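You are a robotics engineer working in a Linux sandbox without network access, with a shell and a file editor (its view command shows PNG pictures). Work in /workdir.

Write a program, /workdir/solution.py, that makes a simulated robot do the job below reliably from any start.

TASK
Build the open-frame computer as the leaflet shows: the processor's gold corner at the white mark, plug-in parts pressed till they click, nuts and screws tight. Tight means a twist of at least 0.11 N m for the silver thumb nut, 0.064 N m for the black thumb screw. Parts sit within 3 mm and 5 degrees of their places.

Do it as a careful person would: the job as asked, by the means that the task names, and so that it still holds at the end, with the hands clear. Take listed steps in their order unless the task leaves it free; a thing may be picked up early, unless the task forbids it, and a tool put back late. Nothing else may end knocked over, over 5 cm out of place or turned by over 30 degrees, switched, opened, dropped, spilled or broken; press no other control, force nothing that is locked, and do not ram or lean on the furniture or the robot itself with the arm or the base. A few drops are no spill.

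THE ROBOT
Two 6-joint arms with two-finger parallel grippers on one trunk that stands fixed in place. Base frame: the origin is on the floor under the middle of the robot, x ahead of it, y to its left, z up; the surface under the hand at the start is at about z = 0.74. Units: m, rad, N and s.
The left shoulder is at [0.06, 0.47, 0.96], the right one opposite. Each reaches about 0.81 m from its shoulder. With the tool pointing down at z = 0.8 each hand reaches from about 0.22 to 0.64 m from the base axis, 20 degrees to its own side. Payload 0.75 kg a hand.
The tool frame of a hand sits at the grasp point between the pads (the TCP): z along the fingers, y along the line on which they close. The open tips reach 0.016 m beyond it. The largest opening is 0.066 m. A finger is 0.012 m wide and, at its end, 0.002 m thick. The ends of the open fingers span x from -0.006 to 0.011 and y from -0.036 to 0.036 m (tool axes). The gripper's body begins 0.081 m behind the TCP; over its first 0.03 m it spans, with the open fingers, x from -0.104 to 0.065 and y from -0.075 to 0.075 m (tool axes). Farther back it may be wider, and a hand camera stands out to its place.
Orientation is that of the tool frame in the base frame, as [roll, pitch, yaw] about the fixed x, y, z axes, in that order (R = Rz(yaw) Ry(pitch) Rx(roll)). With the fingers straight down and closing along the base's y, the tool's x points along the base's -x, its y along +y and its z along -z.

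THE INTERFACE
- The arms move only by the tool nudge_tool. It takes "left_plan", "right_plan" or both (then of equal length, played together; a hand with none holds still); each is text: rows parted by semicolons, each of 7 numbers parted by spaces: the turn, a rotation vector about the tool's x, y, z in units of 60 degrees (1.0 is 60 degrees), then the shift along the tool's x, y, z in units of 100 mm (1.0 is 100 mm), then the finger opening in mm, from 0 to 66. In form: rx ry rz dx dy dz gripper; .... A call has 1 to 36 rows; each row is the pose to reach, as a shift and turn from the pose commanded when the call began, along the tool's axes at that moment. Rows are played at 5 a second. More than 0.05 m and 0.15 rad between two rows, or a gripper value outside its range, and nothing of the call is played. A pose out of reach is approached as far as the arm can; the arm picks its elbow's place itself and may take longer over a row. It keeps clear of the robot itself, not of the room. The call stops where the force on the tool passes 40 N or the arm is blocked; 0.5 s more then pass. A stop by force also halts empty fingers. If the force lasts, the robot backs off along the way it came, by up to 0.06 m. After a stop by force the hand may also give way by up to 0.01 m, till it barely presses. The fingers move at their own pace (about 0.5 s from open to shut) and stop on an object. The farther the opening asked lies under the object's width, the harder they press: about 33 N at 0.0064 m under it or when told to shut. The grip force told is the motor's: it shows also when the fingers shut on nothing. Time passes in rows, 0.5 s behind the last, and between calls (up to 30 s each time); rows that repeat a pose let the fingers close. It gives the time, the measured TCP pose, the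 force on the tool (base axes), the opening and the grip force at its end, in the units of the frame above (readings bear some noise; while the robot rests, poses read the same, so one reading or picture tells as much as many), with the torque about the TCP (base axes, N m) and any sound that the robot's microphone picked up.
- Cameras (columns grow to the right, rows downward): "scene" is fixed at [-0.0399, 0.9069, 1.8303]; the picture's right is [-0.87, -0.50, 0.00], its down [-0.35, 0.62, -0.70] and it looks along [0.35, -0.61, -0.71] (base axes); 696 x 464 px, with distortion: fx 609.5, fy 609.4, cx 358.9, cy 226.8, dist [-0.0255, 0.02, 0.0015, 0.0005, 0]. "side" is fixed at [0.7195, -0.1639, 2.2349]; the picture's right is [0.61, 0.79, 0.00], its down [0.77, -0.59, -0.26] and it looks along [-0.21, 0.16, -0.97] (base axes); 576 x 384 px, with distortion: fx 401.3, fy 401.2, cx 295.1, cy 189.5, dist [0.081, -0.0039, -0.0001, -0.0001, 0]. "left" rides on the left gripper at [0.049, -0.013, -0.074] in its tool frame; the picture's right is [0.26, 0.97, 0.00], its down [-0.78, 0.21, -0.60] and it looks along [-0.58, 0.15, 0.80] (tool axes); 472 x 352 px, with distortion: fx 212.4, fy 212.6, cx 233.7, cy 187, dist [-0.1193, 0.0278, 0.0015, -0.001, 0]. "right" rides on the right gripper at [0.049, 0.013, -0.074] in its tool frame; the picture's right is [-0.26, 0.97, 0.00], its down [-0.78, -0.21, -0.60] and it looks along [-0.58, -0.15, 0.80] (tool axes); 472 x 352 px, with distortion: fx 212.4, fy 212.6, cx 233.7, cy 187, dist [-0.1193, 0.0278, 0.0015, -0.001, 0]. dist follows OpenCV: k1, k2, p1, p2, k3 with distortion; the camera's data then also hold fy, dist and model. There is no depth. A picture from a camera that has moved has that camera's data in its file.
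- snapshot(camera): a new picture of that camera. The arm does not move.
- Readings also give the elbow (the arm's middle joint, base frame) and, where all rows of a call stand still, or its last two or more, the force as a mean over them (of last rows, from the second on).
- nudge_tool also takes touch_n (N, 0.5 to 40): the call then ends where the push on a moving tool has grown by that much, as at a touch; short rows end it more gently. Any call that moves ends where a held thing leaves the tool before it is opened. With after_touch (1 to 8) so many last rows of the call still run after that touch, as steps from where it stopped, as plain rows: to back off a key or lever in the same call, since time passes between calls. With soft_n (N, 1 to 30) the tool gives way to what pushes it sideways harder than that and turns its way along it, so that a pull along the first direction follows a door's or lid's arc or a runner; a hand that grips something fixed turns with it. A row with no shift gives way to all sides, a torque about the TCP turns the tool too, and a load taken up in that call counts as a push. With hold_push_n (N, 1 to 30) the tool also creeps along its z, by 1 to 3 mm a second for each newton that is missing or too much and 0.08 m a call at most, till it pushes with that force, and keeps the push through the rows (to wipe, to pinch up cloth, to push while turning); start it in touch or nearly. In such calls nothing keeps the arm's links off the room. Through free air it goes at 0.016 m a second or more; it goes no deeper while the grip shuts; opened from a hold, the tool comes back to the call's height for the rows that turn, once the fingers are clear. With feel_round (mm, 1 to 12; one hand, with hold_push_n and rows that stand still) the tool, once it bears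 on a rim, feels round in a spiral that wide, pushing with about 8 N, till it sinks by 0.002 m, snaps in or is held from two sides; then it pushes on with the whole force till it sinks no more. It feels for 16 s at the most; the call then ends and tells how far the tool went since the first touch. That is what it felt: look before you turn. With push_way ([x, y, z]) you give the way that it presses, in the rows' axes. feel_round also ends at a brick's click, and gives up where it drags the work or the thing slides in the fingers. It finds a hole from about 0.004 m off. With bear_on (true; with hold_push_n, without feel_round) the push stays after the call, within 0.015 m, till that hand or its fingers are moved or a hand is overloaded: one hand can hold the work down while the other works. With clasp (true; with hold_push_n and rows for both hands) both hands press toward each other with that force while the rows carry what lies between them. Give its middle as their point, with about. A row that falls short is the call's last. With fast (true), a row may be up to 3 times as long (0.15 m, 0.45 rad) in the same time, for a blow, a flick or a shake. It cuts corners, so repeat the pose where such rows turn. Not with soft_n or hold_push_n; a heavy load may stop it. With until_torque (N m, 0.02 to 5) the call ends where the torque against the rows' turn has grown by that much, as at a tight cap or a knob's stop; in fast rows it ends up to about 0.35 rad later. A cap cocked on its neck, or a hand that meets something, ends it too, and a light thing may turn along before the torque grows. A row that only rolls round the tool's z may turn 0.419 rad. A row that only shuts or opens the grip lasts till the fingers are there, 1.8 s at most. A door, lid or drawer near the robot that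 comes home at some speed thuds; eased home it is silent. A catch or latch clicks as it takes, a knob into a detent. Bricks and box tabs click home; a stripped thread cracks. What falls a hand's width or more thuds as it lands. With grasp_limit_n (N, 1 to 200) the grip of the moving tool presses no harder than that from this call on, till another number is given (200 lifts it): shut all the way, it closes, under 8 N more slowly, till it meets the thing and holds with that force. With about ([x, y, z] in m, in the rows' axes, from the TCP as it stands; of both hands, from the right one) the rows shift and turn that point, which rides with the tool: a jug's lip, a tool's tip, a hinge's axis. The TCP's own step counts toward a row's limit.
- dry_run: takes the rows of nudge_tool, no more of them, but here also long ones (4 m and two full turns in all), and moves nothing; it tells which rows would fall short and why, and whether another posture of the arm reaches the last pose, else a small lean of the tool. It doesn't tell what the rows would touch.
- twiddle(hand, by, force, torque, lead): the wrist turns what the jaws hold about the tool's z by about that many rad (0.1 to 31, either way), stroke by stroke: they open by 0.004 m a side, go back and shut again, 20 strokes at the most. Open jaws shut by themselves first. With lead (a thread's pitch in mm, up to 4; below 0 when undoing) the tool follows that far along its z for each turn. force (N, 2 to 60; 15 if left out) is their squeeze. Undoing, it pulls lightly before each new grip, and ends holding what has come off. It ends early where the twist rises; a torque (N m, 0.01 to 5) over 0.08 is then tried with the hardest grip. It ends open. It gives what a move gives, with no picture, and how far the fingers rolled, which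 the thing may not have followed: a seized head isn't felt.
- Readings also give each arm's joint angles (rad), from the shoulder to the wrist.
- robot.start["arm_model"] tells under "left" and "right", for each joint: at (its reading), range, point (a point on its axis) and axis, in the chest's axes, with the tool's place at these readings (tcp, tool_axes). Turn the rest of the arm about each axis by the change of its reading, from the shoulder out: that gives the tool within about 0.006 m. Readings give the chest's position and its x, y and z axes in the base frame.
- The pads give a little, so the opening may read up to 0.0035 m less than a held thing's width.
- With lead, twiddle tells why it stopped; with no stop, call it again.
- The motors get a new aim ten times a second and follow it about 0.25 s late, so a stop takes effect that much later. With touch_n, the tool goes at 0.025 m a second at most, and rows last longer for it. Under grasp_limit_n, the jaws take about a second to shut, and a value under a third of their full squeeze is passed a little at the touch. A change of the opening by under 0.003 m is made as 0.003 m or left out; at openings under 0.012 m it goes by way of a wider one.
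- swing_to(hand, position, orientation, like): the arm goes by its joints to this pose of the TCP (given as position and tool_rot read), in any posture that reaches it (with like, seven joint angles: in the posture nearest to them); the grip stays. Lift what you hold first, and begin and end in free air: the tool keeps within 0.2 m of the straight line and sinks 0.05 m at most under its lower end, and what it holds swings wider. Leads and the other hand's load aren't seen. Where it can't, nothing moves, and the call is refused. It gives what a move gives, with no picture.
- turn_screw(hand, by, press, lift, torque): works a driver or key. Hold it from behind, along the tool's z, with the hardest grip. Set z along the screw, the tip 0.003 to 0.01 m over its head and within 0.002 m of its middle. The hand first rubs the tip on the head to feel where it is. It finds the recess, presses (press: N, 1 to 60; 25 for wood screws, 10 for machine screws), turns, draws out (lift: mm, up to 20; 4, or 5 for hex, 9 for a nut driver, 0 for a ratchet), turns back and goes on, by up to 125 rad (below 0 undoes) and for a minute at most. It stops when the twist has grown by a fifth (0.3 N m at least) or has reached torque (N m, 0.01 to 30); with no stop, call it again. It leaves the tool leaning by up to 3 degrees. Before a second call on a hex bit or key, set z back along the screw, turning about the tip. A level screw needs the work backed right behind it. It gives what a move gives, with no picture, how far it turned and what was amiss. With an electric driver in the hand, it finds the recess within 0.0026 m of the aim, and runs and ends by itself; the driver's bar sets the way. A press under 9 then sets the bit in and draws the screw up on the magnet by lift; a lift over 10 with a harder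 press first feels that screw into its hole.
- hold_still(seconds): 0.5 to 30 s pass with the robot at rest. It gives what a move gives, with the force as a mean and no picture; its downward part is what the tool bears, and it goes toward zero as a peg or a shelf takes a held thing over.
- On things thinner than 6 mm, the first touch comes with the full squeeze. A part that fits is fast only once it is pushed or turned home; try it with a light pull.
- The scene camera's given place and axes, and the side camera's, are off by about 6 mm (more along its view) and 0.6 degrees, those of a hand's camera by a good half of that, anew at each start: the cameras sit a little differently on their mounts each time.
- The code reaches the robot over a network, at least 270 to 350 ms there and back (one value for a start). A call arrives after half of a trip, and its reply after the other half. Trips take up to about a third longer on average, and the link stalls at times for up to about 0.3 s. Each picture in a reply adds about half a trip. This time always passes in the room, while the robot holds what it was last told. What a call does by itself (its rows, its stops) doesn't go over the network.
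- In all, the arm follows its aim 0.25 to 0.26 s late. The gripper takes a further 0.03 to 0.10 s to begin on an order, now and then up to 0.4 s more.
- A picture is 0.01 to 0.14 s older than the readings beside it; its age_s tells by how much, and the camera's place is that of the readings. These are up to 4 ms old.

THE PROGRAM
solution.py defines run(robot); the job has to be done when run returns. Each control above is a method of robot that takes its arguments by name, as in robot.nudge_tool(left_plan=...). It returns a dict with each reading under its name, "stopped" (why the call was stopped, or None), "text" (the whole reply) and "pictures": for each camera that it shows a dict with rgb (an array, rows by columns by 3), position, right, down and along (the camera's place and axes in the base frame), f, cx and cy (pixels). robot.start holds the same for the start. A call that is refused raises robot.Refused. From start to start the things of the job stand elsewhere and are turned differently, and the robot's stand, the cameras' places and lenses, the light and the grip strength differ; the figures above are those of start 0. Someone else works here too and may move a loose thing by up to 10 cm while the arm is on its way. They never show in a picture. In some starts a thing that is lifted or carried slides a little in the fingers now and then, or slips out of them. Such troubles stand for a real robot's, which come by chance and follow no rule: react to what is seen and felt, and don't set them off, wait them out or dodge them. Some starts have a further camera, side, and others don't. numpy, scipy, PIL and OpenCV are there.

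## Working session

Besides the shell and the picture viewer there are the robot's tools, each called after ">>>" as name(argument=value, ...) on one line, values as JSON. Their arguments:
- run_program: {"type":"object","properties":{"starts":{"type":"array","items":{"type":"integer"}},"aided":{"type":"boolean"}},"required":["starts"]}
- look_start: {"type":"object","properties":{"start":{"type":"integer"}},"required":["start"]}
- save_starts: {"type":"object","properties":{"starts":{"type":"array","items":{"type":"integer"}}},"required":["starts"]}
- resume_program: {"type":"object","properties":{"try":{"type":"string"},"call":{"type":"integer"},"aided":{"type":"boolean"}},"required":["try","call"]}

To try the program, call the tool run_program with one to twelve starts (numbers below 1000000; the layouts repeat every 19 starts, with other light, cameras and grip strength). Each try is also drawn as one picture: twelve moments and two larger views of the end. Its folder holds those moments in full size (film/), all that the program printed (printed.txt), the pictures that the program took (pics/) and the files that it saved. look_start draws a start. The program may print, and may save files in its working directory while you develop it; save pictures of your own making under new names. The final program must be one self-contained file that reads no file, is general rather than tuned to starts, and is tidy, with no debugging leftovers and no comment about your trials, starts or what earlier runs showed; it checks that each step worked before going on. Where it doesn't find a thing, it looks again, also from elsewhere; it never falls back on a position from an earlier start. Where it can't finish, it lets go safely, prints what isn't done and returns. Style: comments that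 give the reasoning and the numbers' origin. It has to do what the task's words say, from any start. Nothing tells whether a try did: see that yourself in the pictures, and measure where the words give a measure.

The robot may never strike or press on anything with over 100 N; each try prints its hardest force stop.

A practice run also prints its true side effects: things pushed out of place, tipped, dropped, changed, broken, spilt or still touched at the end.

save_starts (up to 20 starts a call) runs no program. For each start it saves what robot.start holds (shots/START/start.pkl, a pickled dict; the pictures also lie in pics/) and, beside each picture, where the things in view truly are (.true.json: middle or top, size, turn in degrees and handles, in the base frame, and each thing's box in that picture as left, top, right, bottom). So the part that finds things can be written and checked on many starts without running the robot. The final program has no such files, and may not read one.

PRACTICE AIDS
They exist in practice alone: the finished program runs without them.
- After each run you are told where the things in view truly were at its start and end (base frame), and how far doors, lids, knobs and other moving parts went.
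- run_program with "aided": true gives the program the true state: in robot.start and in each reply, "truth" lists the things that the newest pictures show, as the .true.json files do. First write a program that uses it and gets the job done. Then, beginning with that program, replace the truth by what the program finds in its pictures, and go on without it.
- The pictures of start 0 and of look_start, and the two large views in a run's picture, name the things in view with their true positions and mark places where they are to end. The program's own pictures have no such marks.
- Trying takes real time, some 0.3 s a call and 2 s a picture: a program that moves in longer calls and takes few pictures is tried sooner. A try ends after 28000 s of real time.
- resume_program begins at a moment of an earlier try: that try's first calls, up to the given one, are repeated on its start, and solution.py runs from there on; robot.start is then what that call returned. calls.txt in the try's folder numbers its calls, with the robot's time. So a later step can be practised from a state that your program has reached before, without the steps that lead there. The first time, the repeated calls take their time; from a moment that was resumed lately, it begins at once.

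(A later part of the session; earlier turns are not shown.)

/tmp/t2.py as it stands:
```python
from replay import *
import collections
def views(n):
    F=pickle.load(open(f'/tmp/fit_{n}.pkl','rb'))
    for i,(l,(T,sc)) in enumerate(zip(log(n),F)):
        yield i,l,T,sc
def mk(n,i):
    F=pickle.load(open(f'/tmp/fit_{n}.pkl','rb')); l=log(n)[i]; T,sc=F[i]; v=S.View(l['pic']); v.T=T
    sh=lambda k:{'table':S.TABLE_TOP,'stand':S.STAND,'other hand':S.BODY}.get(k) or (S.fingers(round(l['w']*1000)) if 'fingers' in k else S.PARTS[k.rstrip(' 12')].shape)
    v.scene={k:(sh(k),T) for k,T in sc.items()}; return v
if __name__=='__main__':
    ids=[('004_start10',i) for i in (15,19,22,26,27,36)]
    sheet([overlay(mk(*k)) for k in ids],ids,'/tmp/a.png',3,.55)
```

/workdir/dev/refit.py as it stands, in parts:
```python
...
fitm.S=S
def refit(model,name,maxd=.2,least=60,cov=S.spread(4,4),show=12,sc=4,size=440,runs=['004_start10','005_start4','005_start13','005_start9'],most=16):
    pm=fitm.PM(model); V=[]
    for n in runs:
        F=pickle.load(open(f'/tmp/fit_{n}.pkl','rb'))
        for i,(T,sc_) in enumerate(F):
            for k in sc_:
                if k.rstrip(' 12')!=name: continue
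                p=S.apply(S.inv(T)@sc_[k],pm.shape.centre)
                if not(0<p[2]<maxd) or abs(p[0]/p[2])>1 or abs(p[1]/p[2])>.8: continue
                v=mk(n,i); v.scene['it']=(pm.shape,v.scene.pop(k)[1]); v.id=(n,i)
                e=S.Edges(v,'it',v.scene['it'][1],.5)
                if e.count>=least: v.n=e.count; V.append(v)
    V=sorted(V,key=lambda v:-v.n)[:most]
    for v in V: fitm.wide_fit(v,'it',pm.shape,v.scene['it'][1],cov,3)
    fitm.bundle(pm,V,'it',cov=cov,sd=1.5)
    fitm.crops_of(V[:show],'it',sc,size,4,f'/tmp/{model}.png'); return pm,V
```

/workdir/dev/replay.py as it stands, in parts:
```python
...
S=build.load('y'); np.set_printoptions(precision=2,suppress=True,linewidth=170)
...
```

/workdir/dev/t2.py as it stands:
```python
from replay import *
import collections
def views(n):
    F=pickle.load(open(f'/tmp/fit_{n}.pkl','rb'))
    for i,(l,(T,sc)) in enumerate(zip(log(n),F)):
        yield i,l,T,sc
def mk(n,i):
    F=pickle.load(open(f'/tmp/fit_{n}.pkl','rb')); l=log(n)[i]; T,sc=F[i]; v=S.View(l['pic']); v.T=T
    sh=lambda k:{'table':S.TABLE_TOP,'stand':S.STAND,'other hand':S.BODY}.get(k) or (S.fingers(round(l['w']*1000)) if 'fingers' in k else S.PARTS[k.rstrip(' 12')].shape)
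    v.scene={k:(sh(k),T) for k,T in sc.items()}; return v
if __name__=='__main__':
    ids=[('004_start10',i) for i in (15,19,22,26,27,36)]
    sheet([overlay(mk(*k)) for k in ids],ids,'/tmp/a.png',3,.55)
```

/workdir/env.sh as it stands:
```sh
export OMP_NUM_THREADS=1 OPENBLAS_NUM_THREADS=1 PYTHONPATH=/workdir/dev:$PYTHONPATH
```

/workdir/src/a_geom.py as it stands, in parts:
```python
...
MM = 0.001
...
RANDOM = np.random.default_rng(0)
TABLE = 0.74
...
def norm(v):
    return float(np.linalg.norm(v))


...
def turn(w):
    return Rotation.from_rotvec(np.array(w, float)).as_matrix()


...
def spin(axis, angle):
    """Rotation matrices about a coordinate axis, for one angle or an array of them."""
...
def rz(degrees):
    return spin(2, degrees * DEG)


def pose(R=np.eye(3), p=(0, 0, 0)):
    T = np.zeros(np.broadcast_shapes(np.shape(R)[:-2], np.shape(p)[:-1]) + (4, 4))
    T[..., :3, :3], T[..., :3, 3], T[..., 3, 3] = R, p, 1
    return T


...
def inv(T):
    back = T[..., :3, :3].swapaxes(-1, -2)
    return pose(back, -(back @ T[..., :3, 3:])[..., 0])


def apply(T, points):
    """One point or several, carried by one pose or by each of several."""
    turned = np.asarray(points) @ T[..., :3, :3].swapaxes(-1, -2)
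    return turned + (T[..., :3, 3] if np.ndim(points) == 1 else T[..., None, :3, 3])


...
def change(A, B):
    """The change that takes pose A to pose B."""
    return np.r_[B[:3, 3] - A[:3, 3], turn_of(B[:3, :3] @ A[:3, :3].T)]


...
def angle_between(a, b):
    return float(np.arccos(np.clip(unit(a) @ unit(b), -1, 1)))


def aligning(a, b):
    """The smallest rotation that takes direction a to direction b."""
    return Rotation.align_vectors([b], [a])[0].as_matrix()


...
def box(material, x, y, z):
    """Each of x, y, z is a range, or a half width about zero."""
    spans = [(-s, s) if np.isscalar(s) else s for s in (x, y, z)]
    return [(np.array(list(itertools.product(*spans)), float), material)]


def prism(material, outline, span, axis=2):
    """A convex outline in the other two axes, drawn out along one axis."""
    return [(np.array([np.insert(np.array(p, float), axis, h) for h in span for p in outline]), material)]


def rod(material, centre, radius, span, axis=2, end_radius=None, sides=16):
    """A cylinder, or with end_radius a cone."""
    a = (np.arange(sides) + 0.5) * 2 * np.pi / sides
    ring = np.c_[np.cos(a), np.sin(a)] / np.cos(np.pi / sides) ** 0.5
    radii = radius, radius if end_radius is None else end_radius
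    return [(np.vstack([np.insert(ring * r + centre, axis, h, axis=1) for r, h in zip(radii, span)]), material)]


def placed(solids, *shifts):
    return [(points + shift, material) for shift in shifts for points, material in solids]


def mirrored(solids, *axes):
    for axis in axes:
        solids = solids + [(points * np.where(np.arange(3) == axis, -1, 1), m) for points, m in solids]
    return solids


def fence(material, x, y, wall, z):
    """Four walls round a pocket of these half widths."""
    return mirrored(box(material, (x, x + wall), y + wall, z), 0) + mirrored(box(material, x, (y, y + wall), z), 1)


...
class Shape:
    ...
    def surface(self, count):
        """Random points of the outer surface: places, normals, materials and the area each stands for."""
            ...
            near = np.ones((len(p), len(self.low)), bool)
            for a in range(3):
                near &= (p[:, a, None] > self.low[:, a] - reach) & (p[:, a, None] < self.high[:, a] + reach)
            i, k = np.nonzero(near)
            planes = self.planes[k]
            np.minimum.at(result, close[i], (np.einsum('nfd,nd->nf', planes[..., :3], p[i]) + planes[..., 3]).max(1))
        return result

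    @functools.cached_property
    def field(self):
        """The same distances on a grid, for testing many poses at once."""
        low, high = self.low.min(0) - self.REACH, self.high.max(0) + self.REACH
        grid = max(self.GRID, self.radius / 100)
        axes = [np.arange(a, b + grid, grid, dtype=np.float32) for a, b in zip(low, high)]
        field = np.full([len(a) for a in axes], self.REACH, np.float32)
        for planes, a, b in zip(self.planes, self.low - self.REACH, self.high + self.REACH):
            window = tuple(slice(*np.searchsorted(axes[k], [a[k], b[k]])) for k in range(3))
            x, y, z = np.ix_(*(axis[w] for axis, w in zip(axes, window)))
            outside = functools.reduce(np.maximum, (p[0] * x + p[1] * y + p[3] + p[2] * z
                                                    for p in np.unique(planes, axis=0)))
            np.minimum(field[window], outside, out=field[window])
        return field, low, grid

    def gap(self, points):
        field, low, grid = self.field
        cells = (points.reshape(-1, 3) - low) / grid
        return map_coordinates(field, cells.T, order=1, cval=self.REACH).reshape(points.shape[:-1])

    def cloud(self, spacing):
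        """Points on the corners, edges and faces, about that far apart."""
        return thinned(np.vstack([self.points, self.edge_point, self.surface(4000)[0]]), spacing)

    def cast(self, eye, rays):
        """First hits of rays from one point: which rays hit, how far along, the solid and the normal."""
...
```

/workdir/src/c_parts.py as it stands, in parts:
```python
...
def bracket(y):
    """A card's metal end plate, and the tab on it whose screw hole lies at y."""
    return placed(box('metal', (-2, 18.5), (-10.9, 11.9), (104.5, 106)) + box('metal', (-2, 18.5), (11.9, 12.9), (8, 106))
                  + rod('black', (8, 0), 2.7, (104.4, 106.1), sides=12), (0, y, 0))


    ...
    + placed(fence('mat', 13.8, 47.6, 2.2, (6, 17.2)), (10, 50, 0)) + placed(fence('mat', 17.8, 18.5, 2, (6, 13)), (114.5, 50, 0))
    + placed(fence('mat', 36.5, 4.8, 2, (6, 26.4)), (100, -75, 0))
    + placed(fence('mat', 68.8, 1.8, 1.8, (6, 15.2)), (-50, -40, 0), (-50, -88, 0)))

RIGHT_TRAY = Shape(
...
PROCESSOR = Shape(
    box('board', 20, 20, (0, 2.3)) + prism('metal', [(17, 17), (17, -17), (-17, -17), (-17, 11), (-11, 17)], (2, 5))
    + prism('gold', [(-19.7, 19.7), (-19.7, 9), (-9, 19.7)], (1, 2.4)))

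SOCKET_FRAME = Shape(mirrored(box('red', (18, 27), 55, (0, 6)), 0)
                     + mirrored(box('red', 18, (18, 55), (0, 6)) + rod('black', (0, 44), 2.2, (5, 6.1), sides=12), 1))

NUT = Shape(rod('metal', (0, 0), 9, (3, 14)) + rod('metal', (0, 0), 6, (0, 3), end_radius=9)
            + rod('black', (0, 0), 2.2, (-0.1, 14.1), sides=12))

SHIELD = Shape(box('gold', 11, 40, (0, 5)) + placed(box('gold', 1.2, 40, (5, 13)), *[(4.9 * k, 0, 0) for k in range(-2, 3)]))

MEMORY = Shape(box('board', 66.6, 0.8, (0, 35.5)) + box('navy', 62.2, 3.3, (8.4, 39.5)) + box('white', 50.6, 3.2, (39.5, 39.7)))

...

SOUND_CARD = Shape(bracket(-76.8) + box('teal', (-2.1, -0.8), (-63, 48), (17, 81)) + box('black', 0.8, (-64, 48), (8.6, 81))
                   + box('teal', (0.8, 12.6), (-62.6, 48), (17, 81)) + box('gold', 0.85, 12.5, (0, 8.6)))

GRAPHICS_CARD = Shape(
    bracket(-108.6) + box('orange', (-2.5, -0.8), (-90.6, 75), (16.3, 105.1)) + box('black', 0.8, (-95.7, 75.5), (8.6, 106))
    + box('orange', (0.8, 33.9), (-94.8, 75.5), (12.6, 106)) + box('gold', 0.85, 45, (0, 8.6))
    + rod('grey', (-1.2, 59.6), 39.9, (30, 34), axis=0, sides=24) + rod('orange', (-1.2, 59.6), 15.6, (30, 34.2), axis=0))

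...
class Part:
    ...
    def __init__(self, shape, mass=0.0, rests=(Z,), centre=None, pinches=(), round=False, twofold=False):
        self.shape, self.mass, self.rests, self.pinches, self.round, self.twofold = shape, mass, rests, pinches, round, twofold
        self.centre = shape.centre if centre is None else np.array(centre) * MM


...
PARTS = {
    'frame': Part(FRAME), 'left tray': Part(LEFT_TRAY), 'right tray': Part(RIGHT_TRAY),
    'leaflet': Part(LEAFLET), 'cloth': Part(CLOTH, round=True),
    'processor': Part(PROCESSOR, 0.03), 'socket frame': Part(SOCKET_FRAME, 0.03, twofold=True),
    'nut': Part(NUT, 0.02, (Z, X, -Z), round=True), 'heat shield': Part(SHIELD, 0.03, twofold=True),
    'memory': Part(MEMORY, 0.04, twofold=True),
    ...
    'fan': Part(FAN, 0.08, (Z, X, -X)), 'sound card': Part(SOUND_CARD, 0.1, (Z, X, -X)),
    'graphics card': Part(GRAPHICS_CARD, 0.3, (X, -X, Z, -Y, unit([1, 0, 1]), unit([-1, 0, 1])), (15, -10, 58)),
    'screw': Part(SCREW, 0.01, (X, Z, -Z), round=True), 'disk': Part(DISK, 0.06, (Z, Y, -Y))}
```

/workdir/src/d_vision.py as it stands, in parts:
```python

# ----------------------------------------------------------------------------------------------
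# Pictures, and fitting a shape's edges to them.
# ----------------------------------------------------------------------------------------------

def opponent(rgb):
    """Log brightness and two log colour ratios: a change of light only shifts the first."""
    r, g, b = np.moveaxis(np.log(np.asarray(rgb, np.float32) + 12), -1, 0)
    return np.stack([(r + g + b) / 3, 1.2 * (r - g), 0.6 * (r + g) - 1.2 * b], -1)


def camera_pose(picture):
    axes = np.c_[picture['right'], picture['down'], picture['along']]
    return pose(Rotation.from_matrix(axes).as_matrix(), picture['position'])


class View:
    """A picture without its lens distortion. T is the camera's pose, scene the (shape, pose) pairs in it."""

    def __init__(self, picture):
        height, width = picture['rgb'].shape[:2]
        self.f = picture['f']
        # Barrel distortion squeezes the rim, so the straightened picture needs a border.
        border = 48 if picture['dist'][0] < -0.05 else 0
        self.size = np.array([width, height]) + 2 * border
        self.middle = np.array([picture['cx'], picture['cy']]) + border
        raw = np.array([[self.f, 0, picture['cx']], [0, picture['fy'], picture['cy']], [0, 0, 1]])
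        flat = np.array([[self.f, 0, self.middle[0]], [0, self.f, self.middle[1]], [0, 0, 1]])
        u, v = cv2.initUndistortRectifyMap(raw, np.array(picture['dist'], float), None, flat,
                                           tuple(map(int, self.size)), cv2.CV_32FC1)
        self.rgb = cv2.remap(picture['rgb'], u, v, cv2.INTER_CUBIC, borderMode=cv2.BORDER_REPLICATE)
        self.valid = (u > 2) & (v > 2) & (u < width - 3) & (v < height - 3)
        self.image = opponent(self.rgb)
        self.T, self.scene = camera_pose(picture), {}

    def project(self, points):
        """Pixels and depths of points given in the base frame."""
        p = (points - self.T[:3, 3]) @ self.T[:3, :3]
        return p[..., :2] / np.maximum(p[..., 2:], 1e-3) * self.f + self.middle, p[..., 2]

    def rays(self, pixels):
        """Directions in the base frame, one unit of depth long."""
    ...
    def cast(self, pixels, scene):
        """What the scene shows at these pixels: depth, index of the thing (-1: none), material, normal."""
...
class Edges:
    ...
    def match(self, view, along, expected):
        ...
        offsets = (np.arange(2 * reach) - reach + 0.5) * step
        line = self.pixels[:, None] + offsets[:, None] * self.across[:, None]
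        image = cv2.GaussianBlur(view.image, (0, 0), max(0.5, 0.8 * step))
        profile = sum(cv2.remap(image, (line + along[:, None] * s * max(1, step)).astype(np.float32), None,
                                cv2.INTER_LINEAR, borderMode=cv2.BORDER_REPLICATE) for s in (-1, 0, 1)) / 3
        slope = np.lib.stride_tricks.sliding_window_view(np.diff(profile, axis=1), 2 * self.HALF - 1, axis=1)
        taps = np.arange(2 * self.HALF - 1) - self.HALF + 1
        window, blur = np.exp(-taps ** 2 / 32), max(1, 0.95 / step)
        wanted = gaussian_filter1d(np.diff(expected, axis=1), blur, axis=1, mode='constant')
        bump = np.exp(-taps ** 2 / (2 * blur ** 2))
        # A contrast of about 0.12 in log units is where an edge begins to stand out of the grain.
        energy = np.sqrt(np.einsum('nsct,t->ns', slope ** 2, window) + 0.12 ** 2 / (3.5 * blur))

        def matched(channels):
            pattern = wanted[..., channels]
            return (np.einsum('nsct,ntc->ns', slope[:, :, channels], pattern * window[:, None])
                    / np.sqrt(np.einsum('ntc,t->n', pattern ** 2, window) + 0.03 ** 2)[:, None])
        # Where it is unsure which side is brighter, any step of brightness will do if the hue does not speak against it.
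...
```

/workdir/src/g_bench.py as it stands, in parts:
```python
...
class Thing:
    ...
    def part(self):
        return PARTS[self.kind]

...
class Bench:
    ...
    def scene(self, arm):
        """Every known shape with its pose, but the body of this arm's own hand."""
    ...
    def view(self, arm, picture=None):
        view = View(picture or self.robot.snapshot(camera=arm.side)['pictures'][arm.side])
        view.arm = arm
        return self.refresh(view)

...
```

View /tmp/a.png

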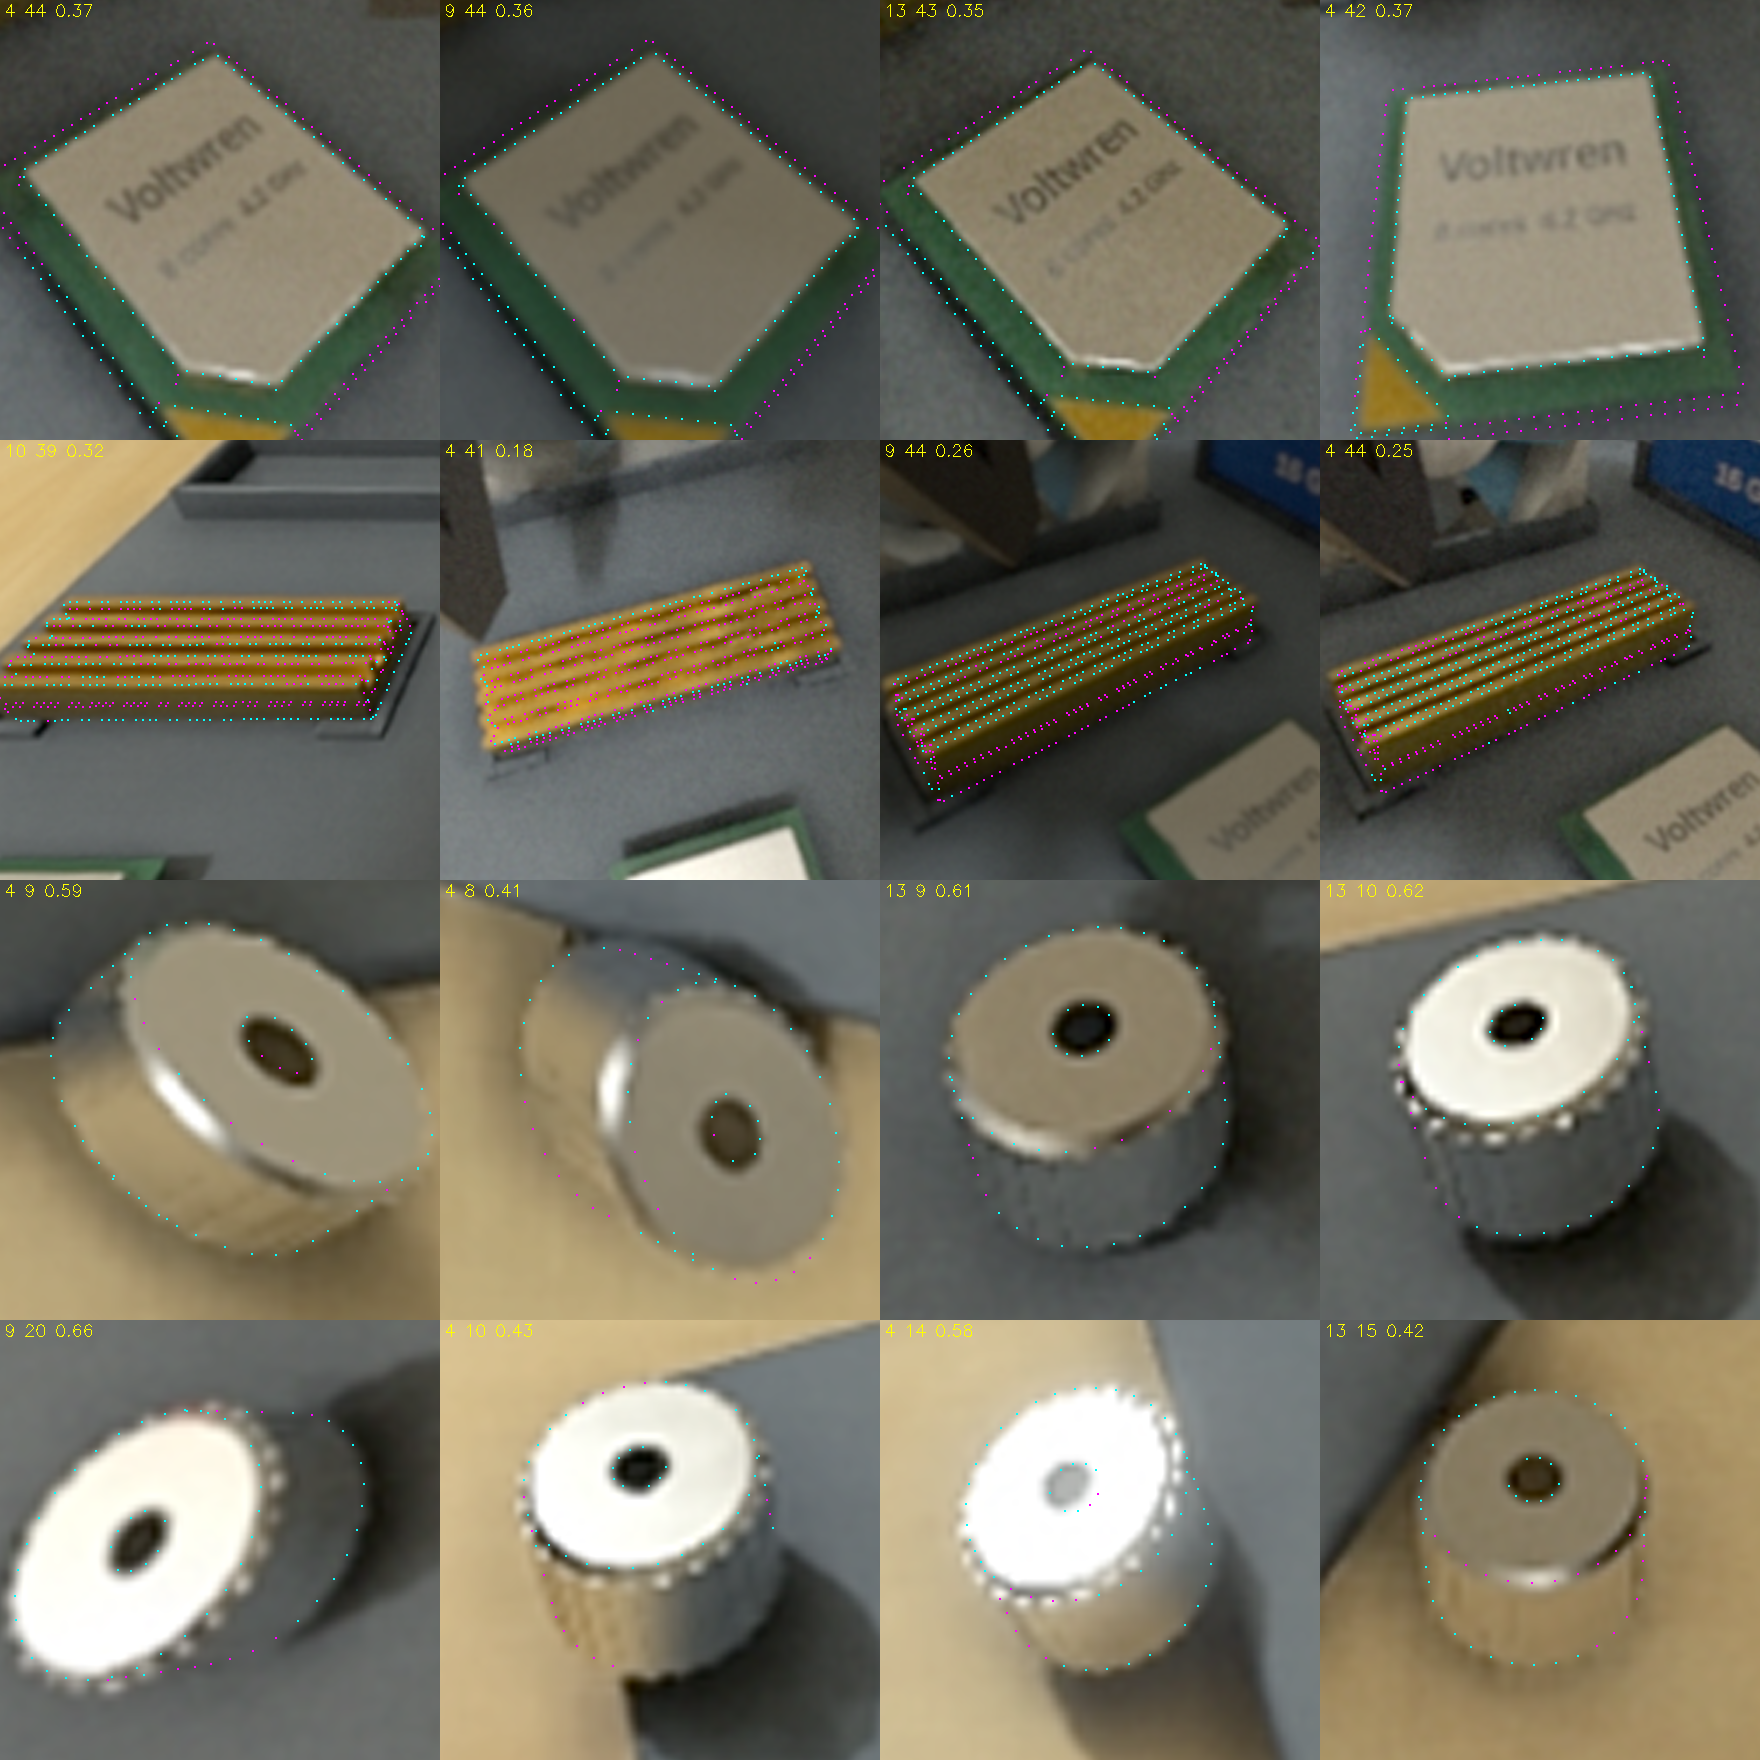

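View /tmp/b.png

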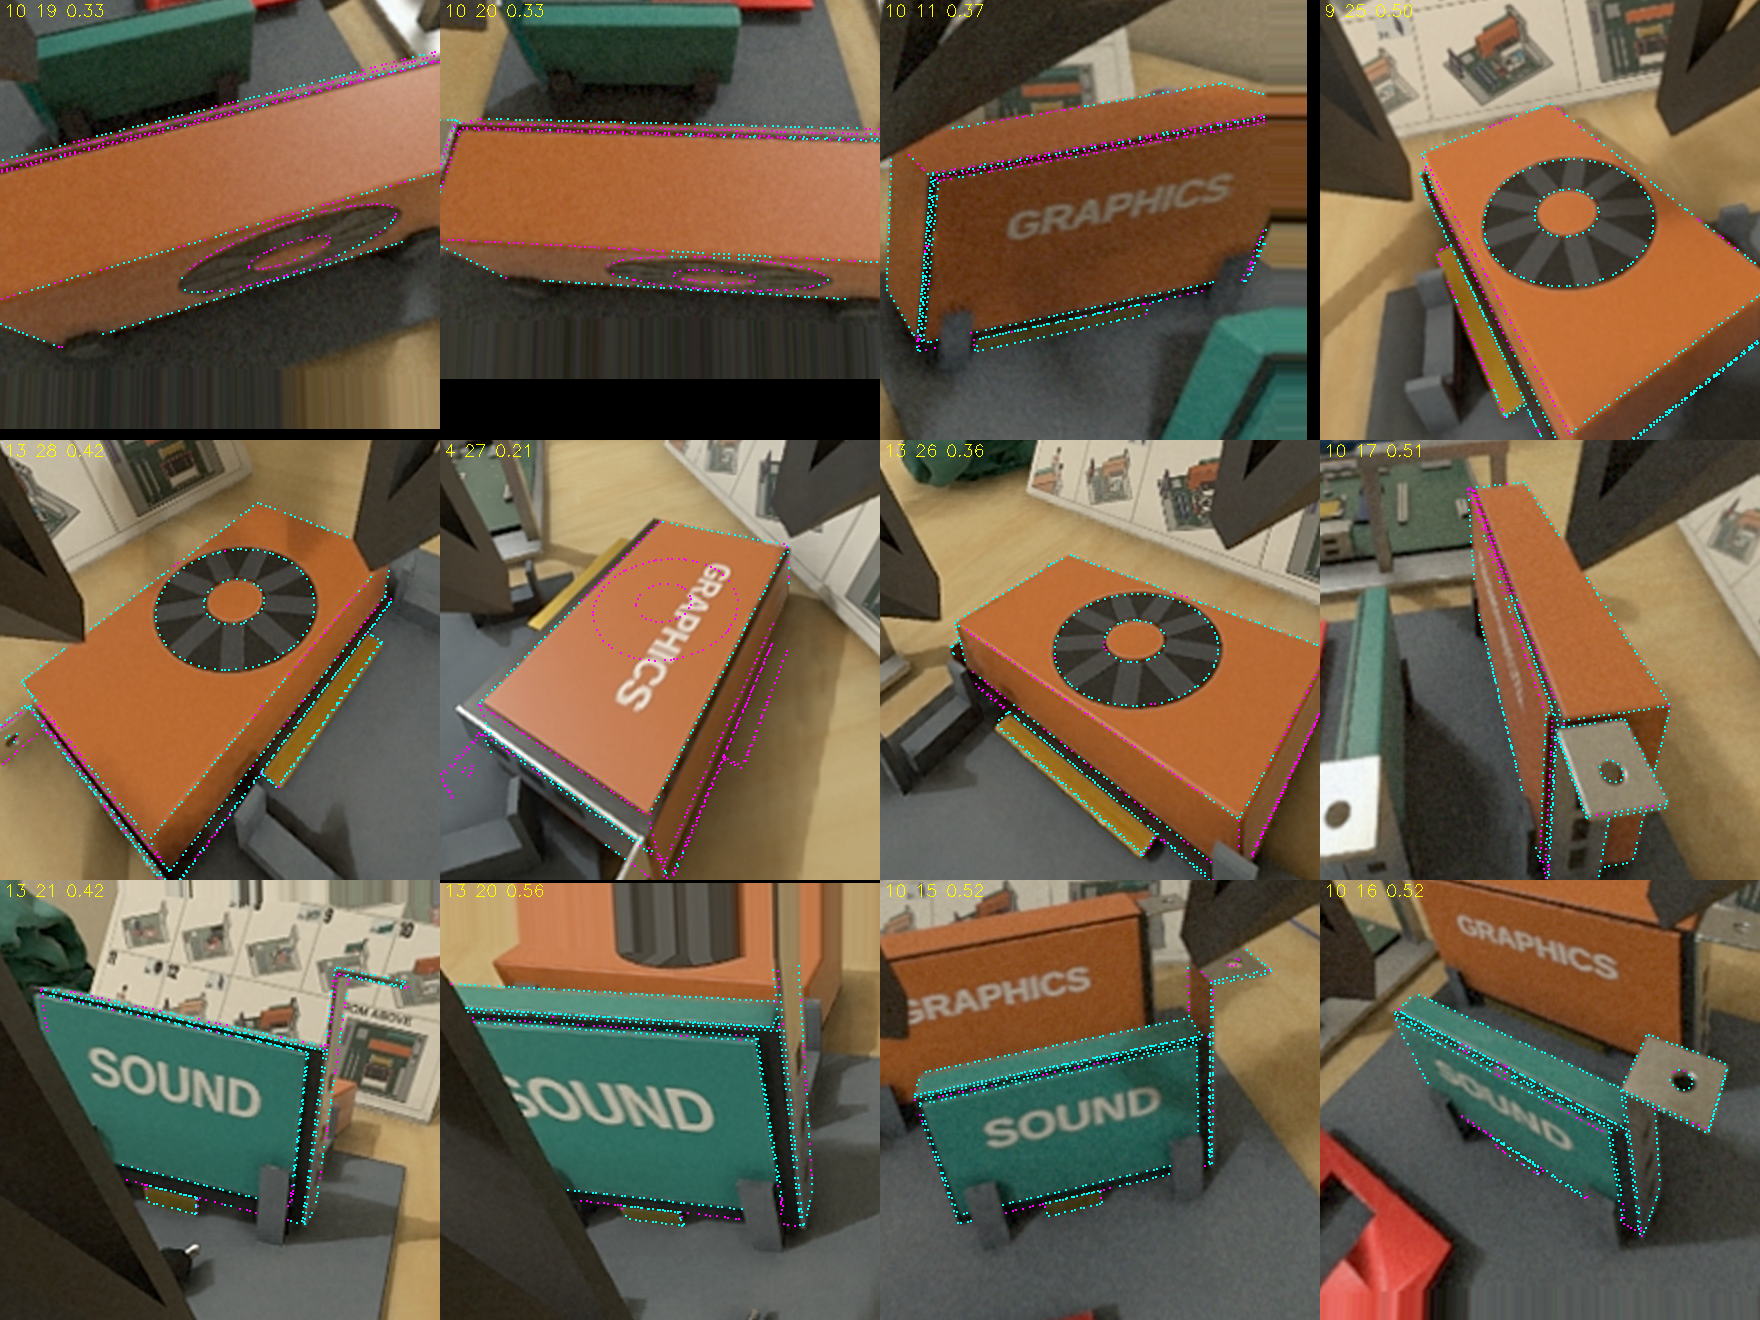

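```bash
cd /workdir; . ./env.sh; python3 - <<'E'
s=open('/workdir/src/c_parts.py').read()
def rep(a,b):
    global s
    assert a in s,a
    s=s.replace(a,b)
rep("""placed(box('metal', (-2, 18.5), (-10.9, 11.9), (104.5, 106)) + box('metal', (-2, 18.5), (11.9, 12.9), (8, 106))
                  + rod('black', (8, 0), 2.7,""","""placed(box('metal', (-1.8, 18.2), (-9.5, 12.5), (104.5, 106)) + box('metal', (-1.8, 18.2), (12.5, 13.5), (8.4, 106))
                  + rod('black', (8.1, 0), 2.8,""")
rep("""box('board', 20, 20, (0, 2.3)) + prism('metal', [(17, 17), (17, -17), (-17, -17), (-17, 11), (-11, 17)], (2, 5))
    + prism('gold', [(-19.7, 19.7), (-19.7, 9), (-9, 19.7)], (1, 2.4)))""","""box('board', 20, 20, (0, 2.5)) + prism('metal', [(16.7, 16.7), (16.7, -16.7), (-16.7, -16.7), (-16.7, 10), (-10, 16.7)], (2, 5))
    + prism('gold', [(-19.6, 19.6), (-19.6, 9.6), (-9.6, 19.6)], (1, 2.6)))""")
rep("""mirrored(box('red', (18, 27), 55, (0, 6)), 0)
                     + mirrored(box('red', 18, (18, 55), (0, 6)) + rod('black', (0, 44), 2.2,""","""mirrored(box('red', (18.5, 27), 55, (0, 6)), 0)
                     + mirrored(box('red', 18.5, (18.5, 55), (0, 6)) + rod('black', (0, 44), 2.6,""")
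rep("""rod('metal', (0, 0), 9, (3, 14)) + rod('metal', (0, 0), 6, (0, 3), end_radius=9)
            + rod('black', (0, 0), 2.2,""","""rod('metal', (0, 0), 8.7, (3.2, 14)) + rod('metal', (0, 0), 5.8, (0, 3.2), end_radius=8.7)
            + rod('black', (0, 0), 2.1,""")
rep("""box('gold', 11, 40, (0, 5)) + placed(box('gold', 1.2, 40, (5, 13)), *[(4.9 * k, 0, 0) for k in range(-2, 3)])""","""box('gold', 11, 40, (0, 5.5)) + placed(box('gold', 1, 40, (5.5, 13)), *[(5 * k, 0, 0) for k in range(-2, 3)])""")
rep("""(0, 35.5)) + box('navy', 62.2, 3.3, (8.4, 39.5)) + box('white', 50.6, 3.2, (39.5, 39.7))""","""(0, 35.3)) + box('navy', 62.1, 3.5, (9.4, 39.3)) + box('white', 51, 3.4, (39.3, 39.5))""")
rep("""box('teal', (-2.1, -0.8), (-63, 48), (17, 81)) + box('black', 0.8, (-64, 48), (8.6, 81))
                   + box('teal', (0.8, 12.6), (-62.6, 48), (17, 81)) + box('gold', 0.85, 12.5, (0, 8.6)))""","""box('teal', (-2.8, -0.8), (-57.4, 47.9), (16.7, 79)) + box('gold', 0.85, 12.5, (0, 8.6))
                   + box('black', 0.8, (-63.3, 49.6), (8.6, 80.5)) + box('teal', (0.8, 12.4), (-60.6, 49.6), (13, 80.5)))""")
rep("""(-2.5, -0.8), (-90.6, 75), (16.3, 105.1)) + box('black', 0.8, (-95.7, 75.5), (8.6, 106))
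    + box('orange', (0.8, 33.9), (-94.8, 75.5), (12.6, 106)) + box('gold', 0.85, 45, (0, 8.6))
    + rod('grey', (-1.2, 59.6), 39.9, (30, 34), axis=0, sides=24) + rod('orange', (-1.2, 59.6), 15.6, (30, 34.2), axis=0))""","""(-3, -0.8), (-89.4, 74.6), (16.8, 104.8)) + box('black', 0.8, (-95.1, 75.5), (8.6, 106))
    + box('orange', (0.8, 33.6), (-92.2, 75.5), (12.8, 105.5)) + box('gold', 0.85, 45, (0, 8.6))
    + rod('black', (0, 59.3), 39.9, (30, 33.7), axis=0, sides=24) + rod('orange', (0, 59.3), 15.3, (30, 33.9), axis=0))""")
rep("""    + placed(fence('mat', 36.5, 4.8, 2, (6, 26.4)), (100, -75, 0))
""","""    + placed(fence('mat', 36.5, 4.8, 2, (6, 26.4)), (100, -75, 0))
    + placed(mirrored(box('mat', 14.5, (41.5, 43.5), (6, 9)) + mirrored(box('mat', (12.5, 14.5), (31, 41.5), (6, 9)), 0), 1), (-55, 55, 0))
""")
open('/workdir/src/c_parts.py','w').write(s)

s=open('/workdir/src/d_vision.py').read()
rep("""        wanted = gaussian_filter1d(np.diff(expected, axis=1), blur, axis=1, mode='constant')
""","""        # The cameras blur hue about twice as much as brightness.
        wanted = np.stack([gaussian_filter1d(np.diff(expected[..., c], axis=1), max(blur, width / step), axis=1, mode='constant')
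                           for c, width in enumerate((0, 1.5, 1.5))], -1)
""")
s+='''

# ----------------------------------------------------------------------------------------------
# Finding a thing whose pose is not known: by how well its colours explain the pictures.
# ----------------------------------------------------------------------------------------------

class Evidence:
    """For each pixel: how much better (log odds) a material explains it than the known scene does."""
    CELL = 3  # the known scene is drawn this much coarser than the picture

    def __init__(self, view):
        self.view, self.T, self.gains = view, view.T, {}
        self.image = cv2.GaussianBlur(view.image, (0, 0), 0.6)
        # The picture's own spread of colours stands for whatever else may be in it.
        bins = np.clip((self.image - [2.4, -2.4, -2.4]) / [0.2, 0.12, 0.12], 0, 39).astype(int) @ [1600, 40, 1]
        counts = np.bincount(bins[view.valid], minlength=64000).reshape(40, 40, 40) / view.valid.sum()
        for axis in range(3):
            counts = gaussian_filter1d(counts, 1.5, axis)
        self.anything = np.log(counts.ravel() / (0.2 * 0.12 ** 2) + 0.01).astype(np.float32)[bins]

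        cells = np.stack(np.meshgrid(*(np.arange(self.CELL // 2, n, self.CELL) for n in view.size)), -1).astype(float)
        depth, thing, material, _ = view.cast(cells, view.scene)
        self.depth = self.enlarged(cv2.erode(np.minimum(depth, 9).astype(np.float32), np.ones((2, 2))))
        self.depth[~view.valid] = 0
        self.known = self.anything - 2.5 * self.enlarged((thing >= 0).astype(np.float32))
        for m in np.unique(material[thing >= 0]):
            near = self.enlarged(cv2.dilate((material == m).astype(np.uint8), np.ones((3, 3)))) > 0
            self.known[near] = np.maximum(self.known[near], self.likeness(m, self.image[near]))

    def enlarged(self, cells):
        return cv2.resize(cells, tuple(map(int, self.view.size)), interpolation=cv2.INTER_NEAREST)

    @staticmethod
    def likeness(material, colours):
        """Log density of colours on a material. Shade makes it darker, and the darker, the greyer it reads."""
        mean, (bright, hue) = COLOUR[material], SCATTER[material]
        light = colours[..., 0] - mean[0]
        vivid = np.maximum(1 - 12 * np.exp(-colours[..., :1]), 0.2) / (1 - 12 * np.exp(-mean[0]))
        off = (light / np.where(light < 0, 2 * bright, bright)) ** 2
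        off += (((colours[..., 1:] - mean[1:] * vivid) / [hue, 1.4 * hue]) ** 2).sum(-1)
        return -3.5 * np.log1p(off / 5) - np.log(33 * bright * hue ** 2)

    def gain(self, material):
        if material not in self.gains:
            # Metal may mirror what lies round it, so it is never ruled out for looking like its background.
            gain = np.maximum(self.likeness(material, self.image), self.anything - 3.5) - self.known
            self.gains[material] = np.clip(gain, -0.7 if SHINY[material] else -3, 3).astype(np.float32)
        return self.gains[material]

    def at(self, points, materials):
        """The gains at points (..., n, 3) of these materials, the points' depths, and which of them are in sight."""
        p = ((points - self.T[:3, 3]) @ self.T[:3, :3]).astype(np.float32)
        depth = np.maximum(p[..., 2], 0.02)
        u, v = (np.clip(p[..., a] / depth * self.view.f + self.view.middle[a] + 0.5, 0, self.view.size[a] - 1).astype(int)
                for a in (0, 1))
        gains = np.empty_like(depth)
        for m in np.unique(materials):
            gains[..., materials == m] = self.gain(m)[v[..., materials == m], u[..., materials == m]]
        return gains, depth, depth < self.depth[v, u] + 0.012

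    def score(self, shape, poses):
        """For each pose: the summed gain over the pixels that the shape covers, and their number."""
        points, normals, materials, area, ways, visible = shape.samples
        eye = apply(inv(poses), self.T[:3, 3])
        gains, depth, seen = self.at(apply(poses, points), materials)
        facing = np.maximum(eye @ normals.T - (points * normals).sum(1), 0)
        pixels = facing * area * self.view.f ** 2 / depth ** 3 * seen * visible[((eye - shape.centre) @ ways.T).argmax(1)]
        return (gains * pixels).sum(1), pixels.sum(1)


def resting(shape, R, xy, lift):
    """Poses with these turns, the shape's middle over xy and its lowest point this high above the table."""
    middle = R @ shape.centre
    return pose(R, np.c_[xy - middle[:, :2], TABLE + lift - (R[:, 2] @ shape.outline.T).min(1)])


def distinct(shape, poses, count, round):
    """The first few poses that differ clearly from those before them."""
    marks = apply(poses, shape.centre + shape.radius * (np.array([Z, -Z]) if round else np.vstack([np.eye(3), -np.eye(3)])))
    kept = []
    for k, mark in enumerate(marks):
        if len(kept) < count and (np.linalg.norm(marks[kept] - mark, axis=2).max(1) > 0.45 * shape.radius).all():
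            kept.append(k)
    return kept


def search(part, evidence, region, count=6, yaws=np.arange(0, 360, 15)):
    """The likeliest poses of a part whose middle lies in region ((x, y) to (x, y)), with their scores."""
    shape = part.shape
    low, high = np.array(region)

    def merit(poses):
        # Near views count by the area seen, not by their many pixels.
        return sum(e.score(shape, poses)[0] * (np.linalg.norm(poses[:, :3, 3] - e.T[:3, 3], axis=1).mean() / e.view.f) ** 2
                   for e in evidence) / (np.pi * shape.radius ** 2)

    # Seeds: where the part's colours gather, seen at about the height of its middle.
    step = max(2 * MM, shape.radius / 12)
    grid = np.stack(np.meshgrid(*(np.arange(a, b, step) for a, b in zip(low, high))), -1)
    points = np.insert(grid, 2, TABLE + 4 * MM + (shape.high.max(0) - shape.low.min(0)).min() / 2, axis=2)[..., None, :]
    materials = np.unique(shape.samples[2])
    heat = 0
    for e in evidence:
        gains, _, seen = e.at(np.repeat(points, len(materials), 2), materials)
        heat = heat + gains.max(2) * seen[..., 0]
    heat = cv2.GaussianBlur(heat, (0, 0), 0.3 * shape.radius / step)
    peaks = heat >= cv2.dilate(heat, np.ones((5, 5)))
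    seeds = grid[peaks][np.argsort(-heat[peaks])[:count]]

    turns = np.array([rz(yaw) @ aligning(up, Z) for up in part.rests
                      for yaw in (yaws[:1] if part.round and abs(up[2]) > 0.99 else yaws)])
    n = max(1, 1500 // (len(turns) * len(seeds))) * len(turns) * len(seeds)
    R = turns[np.arange(n) % len(turns)]
    xy = seeds[np.arange(n) // len(turns) % len(seeds)] + RANDOM.normal(size=(n, 2)) * 0.2 * shape.radius
    lift = RANDOM.uniform(0, 6 * MM, n) * part.loose
    scores = merit(resting(shape, R, xy, lift))
    # Each of the best climbs by ever smaller random steps, while the field narrows.
    for size, climbers in ((1, 5), (0.8, 4), (0.6, 3), (0.45, 2), (0.3, 2), (0.2, 1), (0.15, 1), (0.1, 1)):
        order = np.argsort(-scores)[:400]
        order = order[distinct(shape, resting(shape, R[order], xy[order], lift[order]), climbers * count, part.round)]
        k = np.repeat(order, 120 // (climbers + 2))
        noise = RANDOM.normal(size=(len(k), 6)) * size * (np.diff(k, prepend=-1) == 0)[:, None]
        R = turn(noise[:, :3] * [0.12 * part.loose, 0.12 * part.loose, 0.15]) @ R[k]
        xy = np.clip(xy[k] + noise[:, 3:5] * 0.15 * shape.radius, low, high)
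        lift = np.clip(lift[k] + noise[:, 5] * 0.1 * shape.radius * part.loose, 0, max(8 * MM, 0.3 * shape.radius))
        scores = merit(resting(shape, R, xy, lift))
    order = np.argsort(-scores)
    poses = resting(shape, R[order], xy[order], lift[order])
    return [(scores[order[k]], poses[k]) for k in distinct(shape, poses, count, part.round)]
'''
open('/workdir/src/d_vision.py','w').write(s)

s=open('/workdir/src/a_geom.py').read()
rep('''    def cloud(self, spacing):''','''    @functools.cached_property
    def outline(self):
        return self.points[ConvexHull(self.points).vertices]

    @functools.cached_property
    def samples(self):
        """Surface points as from surface, then 60 directions and which points each of them sees."""
        points, normals, materials, area = self.surface(150 if self.radius < 0.03 else 420)
        k = np.arange(60) + 0.5
        ways = spin(2, k * 2.39996) @ spin(1, np.arccos(1 - k / 30)) @ Z
        visible = np.ones((len(ways), len(points)), bool)
        for row, eye in zip(visible, self.centre + ways * 5 * self.radius):
            hit, depth, *_ = self.cast(eye, points + normals * 0.3 * MM - eye)
            row[hit[depth < 1]] = False
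            row |= (eye - points) @ normals.T.diagonal() * 0 > 0 if False else ((eye - points) * normals).sum(1) < 0
        return points, normals, materials, area, ways, visible & visible[:, None].all(0, where=False)[0] & ~self.buried(points, normals)

    def cloud(self, spacing):''')
a=s.index("            row |= (eye"); b=s.index("    def cloud(self")
s=s[:a]+"        return points, normals, materials, area, ways, visible\n\n"+s[b:]
open('/workdir/src/a_geom.py','w').write(s)
s=open('/workdir/src/c_parts.py').read()
rep("""        self.centre = shape.centre if""","""        self.loose = mass > 0
        self.centre = shape.centre if""")
open('/workdir/src/c_parts.py','w').write(s)
E
cat > /tmp/t6.py <<'E'
from t2 import *
def test(n,ids,name,region,drop=(),**kw):
    V=[mk(n,i) for i in ids]; TT=[V[0].scene[k][1] for k in V[0].scene if k.rstrip(' 12')==name]; part=S.PARTS[name]
    t=time.time()
    for v in V:
        for k in list(v.scene):
            if k.rstrip(' 12') in (name,*drop): del v.scene[k]
    E=[S.Evidence(v) for v in V]; t1=time.time()
    R=S.search(part,E,region,**kw); t2=time.time()
    def err(T):
        o=[(S.norm(S.apply(T,part.shape.centre)-S.apply(A,part.shape.centre))*1000,np.degrees(S.angle_between(T[:3,2],A[:3,2]) if part.round else S.norm(S.change(A,T)[3:]))) for A in TT]
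        return '%.0fmm %.0fd'%min(o) if o else ''
    print(n[9:],ids,name,'%.1f %.1fs'%(t1-t,t2-t1),' | '.join('%.2f: %s'%(s,err(T)) for s,T in R))
    return E,R
if __name__=='__main__':
    for n in ['005_start4','005_start13','005_start9']:
        tags=[l['tag'] for l in log(n)]; f=tags.index
        test(n,[f('gpu'),f('gpu')+1],'graphics card',((.3,-.6),(.75,0)))
        test(n,[f('cooler')],'cooler',((.3,0),(.8,.6)))
        test(n,[f('cooler'),f('cooler')+2],'cooler',((.3,0),(.8,.6)))
        test(n,[f('nut'),f('screw')],'nut',((.2,-.55),(.45,-.1)),drop=['screw'])
        test(n,[f('nut'),f('screw')],'screw',((.2,-.55),(.45,-.1)),drop=['nut'])
    test('004_start10',[0],'frame',((.2,-.3),(.7,.3)),yaws=np.arange(-40,41,10))
    test('004_start10',[28,30],'fan',((.3,0),(.8,.6)))
E
python3 /tmp/t6.py
```

```text
4 [24, 25] graphics card 0.2 0.4s 3.58: 108mm 142d | 1.99: 7mm 178d | 1.77: 22mm 155d | 1.72: 36mm 178d | 1.65: 24mm 130d | 1.41: 44mm 154d
4 [29] cooler 0.1 0.3s 3.91: 82mm 71d | 3.86: 59mm 86d | 3.84: 65mm 75d | 3.78: 66mm 167d | 3.78: 67mm 83d | 3.76: 76mm 162d
4 [29, 31] cooler 0.4 0.4s 4.95: 63mm 172d | 4.66: 73mm 172d | 4.65: 70mm 171d | 4.59: 64mm 147d | 4.58: 66mm 169d | 4.52: 61mm 175d
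4 [8, 16] nut 0.3 0.2s 5.79: 2mm 21d | 5.61: 118mm 95d | 5.42: 119mm 107d | 5.27: 119mm 110d | 5.13: 123mm 170d | 5.12: 121mm 78d
4 [8, 16] screw 0.3 0.2s 1.06: 11mm 90d | 1.01: 4mm 172d | 0.94: 9mm 95d | 0.93: 216mm 106d | 0.90: 12mm 44d | 0.85: 1mm 5d
13 [24, 25] graphics card 0.2 0.3s 2.89: 114mm 94d | 2.37: 6mm 9d | 2.27: 106mm 158d | 2.13: 40mm 178d | 2.03: 11mm 25d | 1.89: 111mm 106d
13 [29] cooler 0.1 0.3s 2.65: 63mm 161d | 2.35: 48mm 168d | 2.26: 51mm 167d | 2.12: 71mm 77d | 2.08: 66mm 148d | 1.99: 77mm 126d
13 [29, 31] cooler 0.3 0.5s 3.33: 89mm 173d | 3.07: 82mm 146d | 3.05: 91mm 169d | 3.01: 82mm 158d | 2.95: 79mm 150d | 2.73: 76mm 172d
13 [8, 16] nut 0.6 0.2s 3.97: 6mm 22d | 3.68: 8mm 26d | 3.66: 7mm 5d | 3.60: 7mm 72d | 3.58: 5mm 162d | 3.34: 6mm 87d
13 [8, 16] screw 0.5 0.2s 3.31: 11mm 88d | 3.28: 14mm 134d | 3.28: 17mm 151d | 3.26: 5mm 29d | 3.21: 3mm 23d | 3.18: 14mm 159d
9 [24, 25] graphics card 0.3 0.4s 3.78: 8mm 9d | 3.14: 12mm 17d | 2.81: 14mm 24d | 2.67: 29mm 179d | 2.48: 30mm 26d | 2.48: 16mm 156d
9 [30] cooler 0.1 0.4s 3.77: 65mm 97d | 3.69: 71mm 80d | 3.30: 74mm 155d | 3.28: 67mm 168d | 3.28: 75mm 140d | 3.26: 75mm 100d
9 [30, 32] cooler 0.2 0.4s 4.38: 66mm 88d | 4.32: 76mm 89d | 4.25: 88mm 138d | 4.17: 80mm 107d | 4.15: 72mm 91d | 4.10: 88mm 109d
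9 [8, 16] nut 0.5 0.3s 4.10: 6mm 75d | 3.89: 4mm 66d | 3.80: 5mm 56d | 3.79: 7mm 94d | 3.75: 5mm 82d | 3.70: 6mm 102d
9 [8, 16] screw 0.4 0.4s 3.88: 4mm 20d | 3.87: 14mm 151d | 3.82: 1mm 10d | 3.63: 11mm 96d | 3.53: 15mm 177d | 3.50: 14mm 134d
10 [0] frame 0.1 0.6s 1.84: 5mm 2d | 1.32: 31mm 16d | 1.27: 26mm 26d | 1.21: 89mm 9d | 1.20: 56mm 56d | 1.18: 44mm 27d
10 [28, 30] fan 0.2 0.4s 6.23: 156mm 116d | 6.10: 153mm 149d | 5.95: 158mm 99d | 5.95: 163mm 103d | 5.85: 167mm 153d | 5.82: 161mm 106d
```

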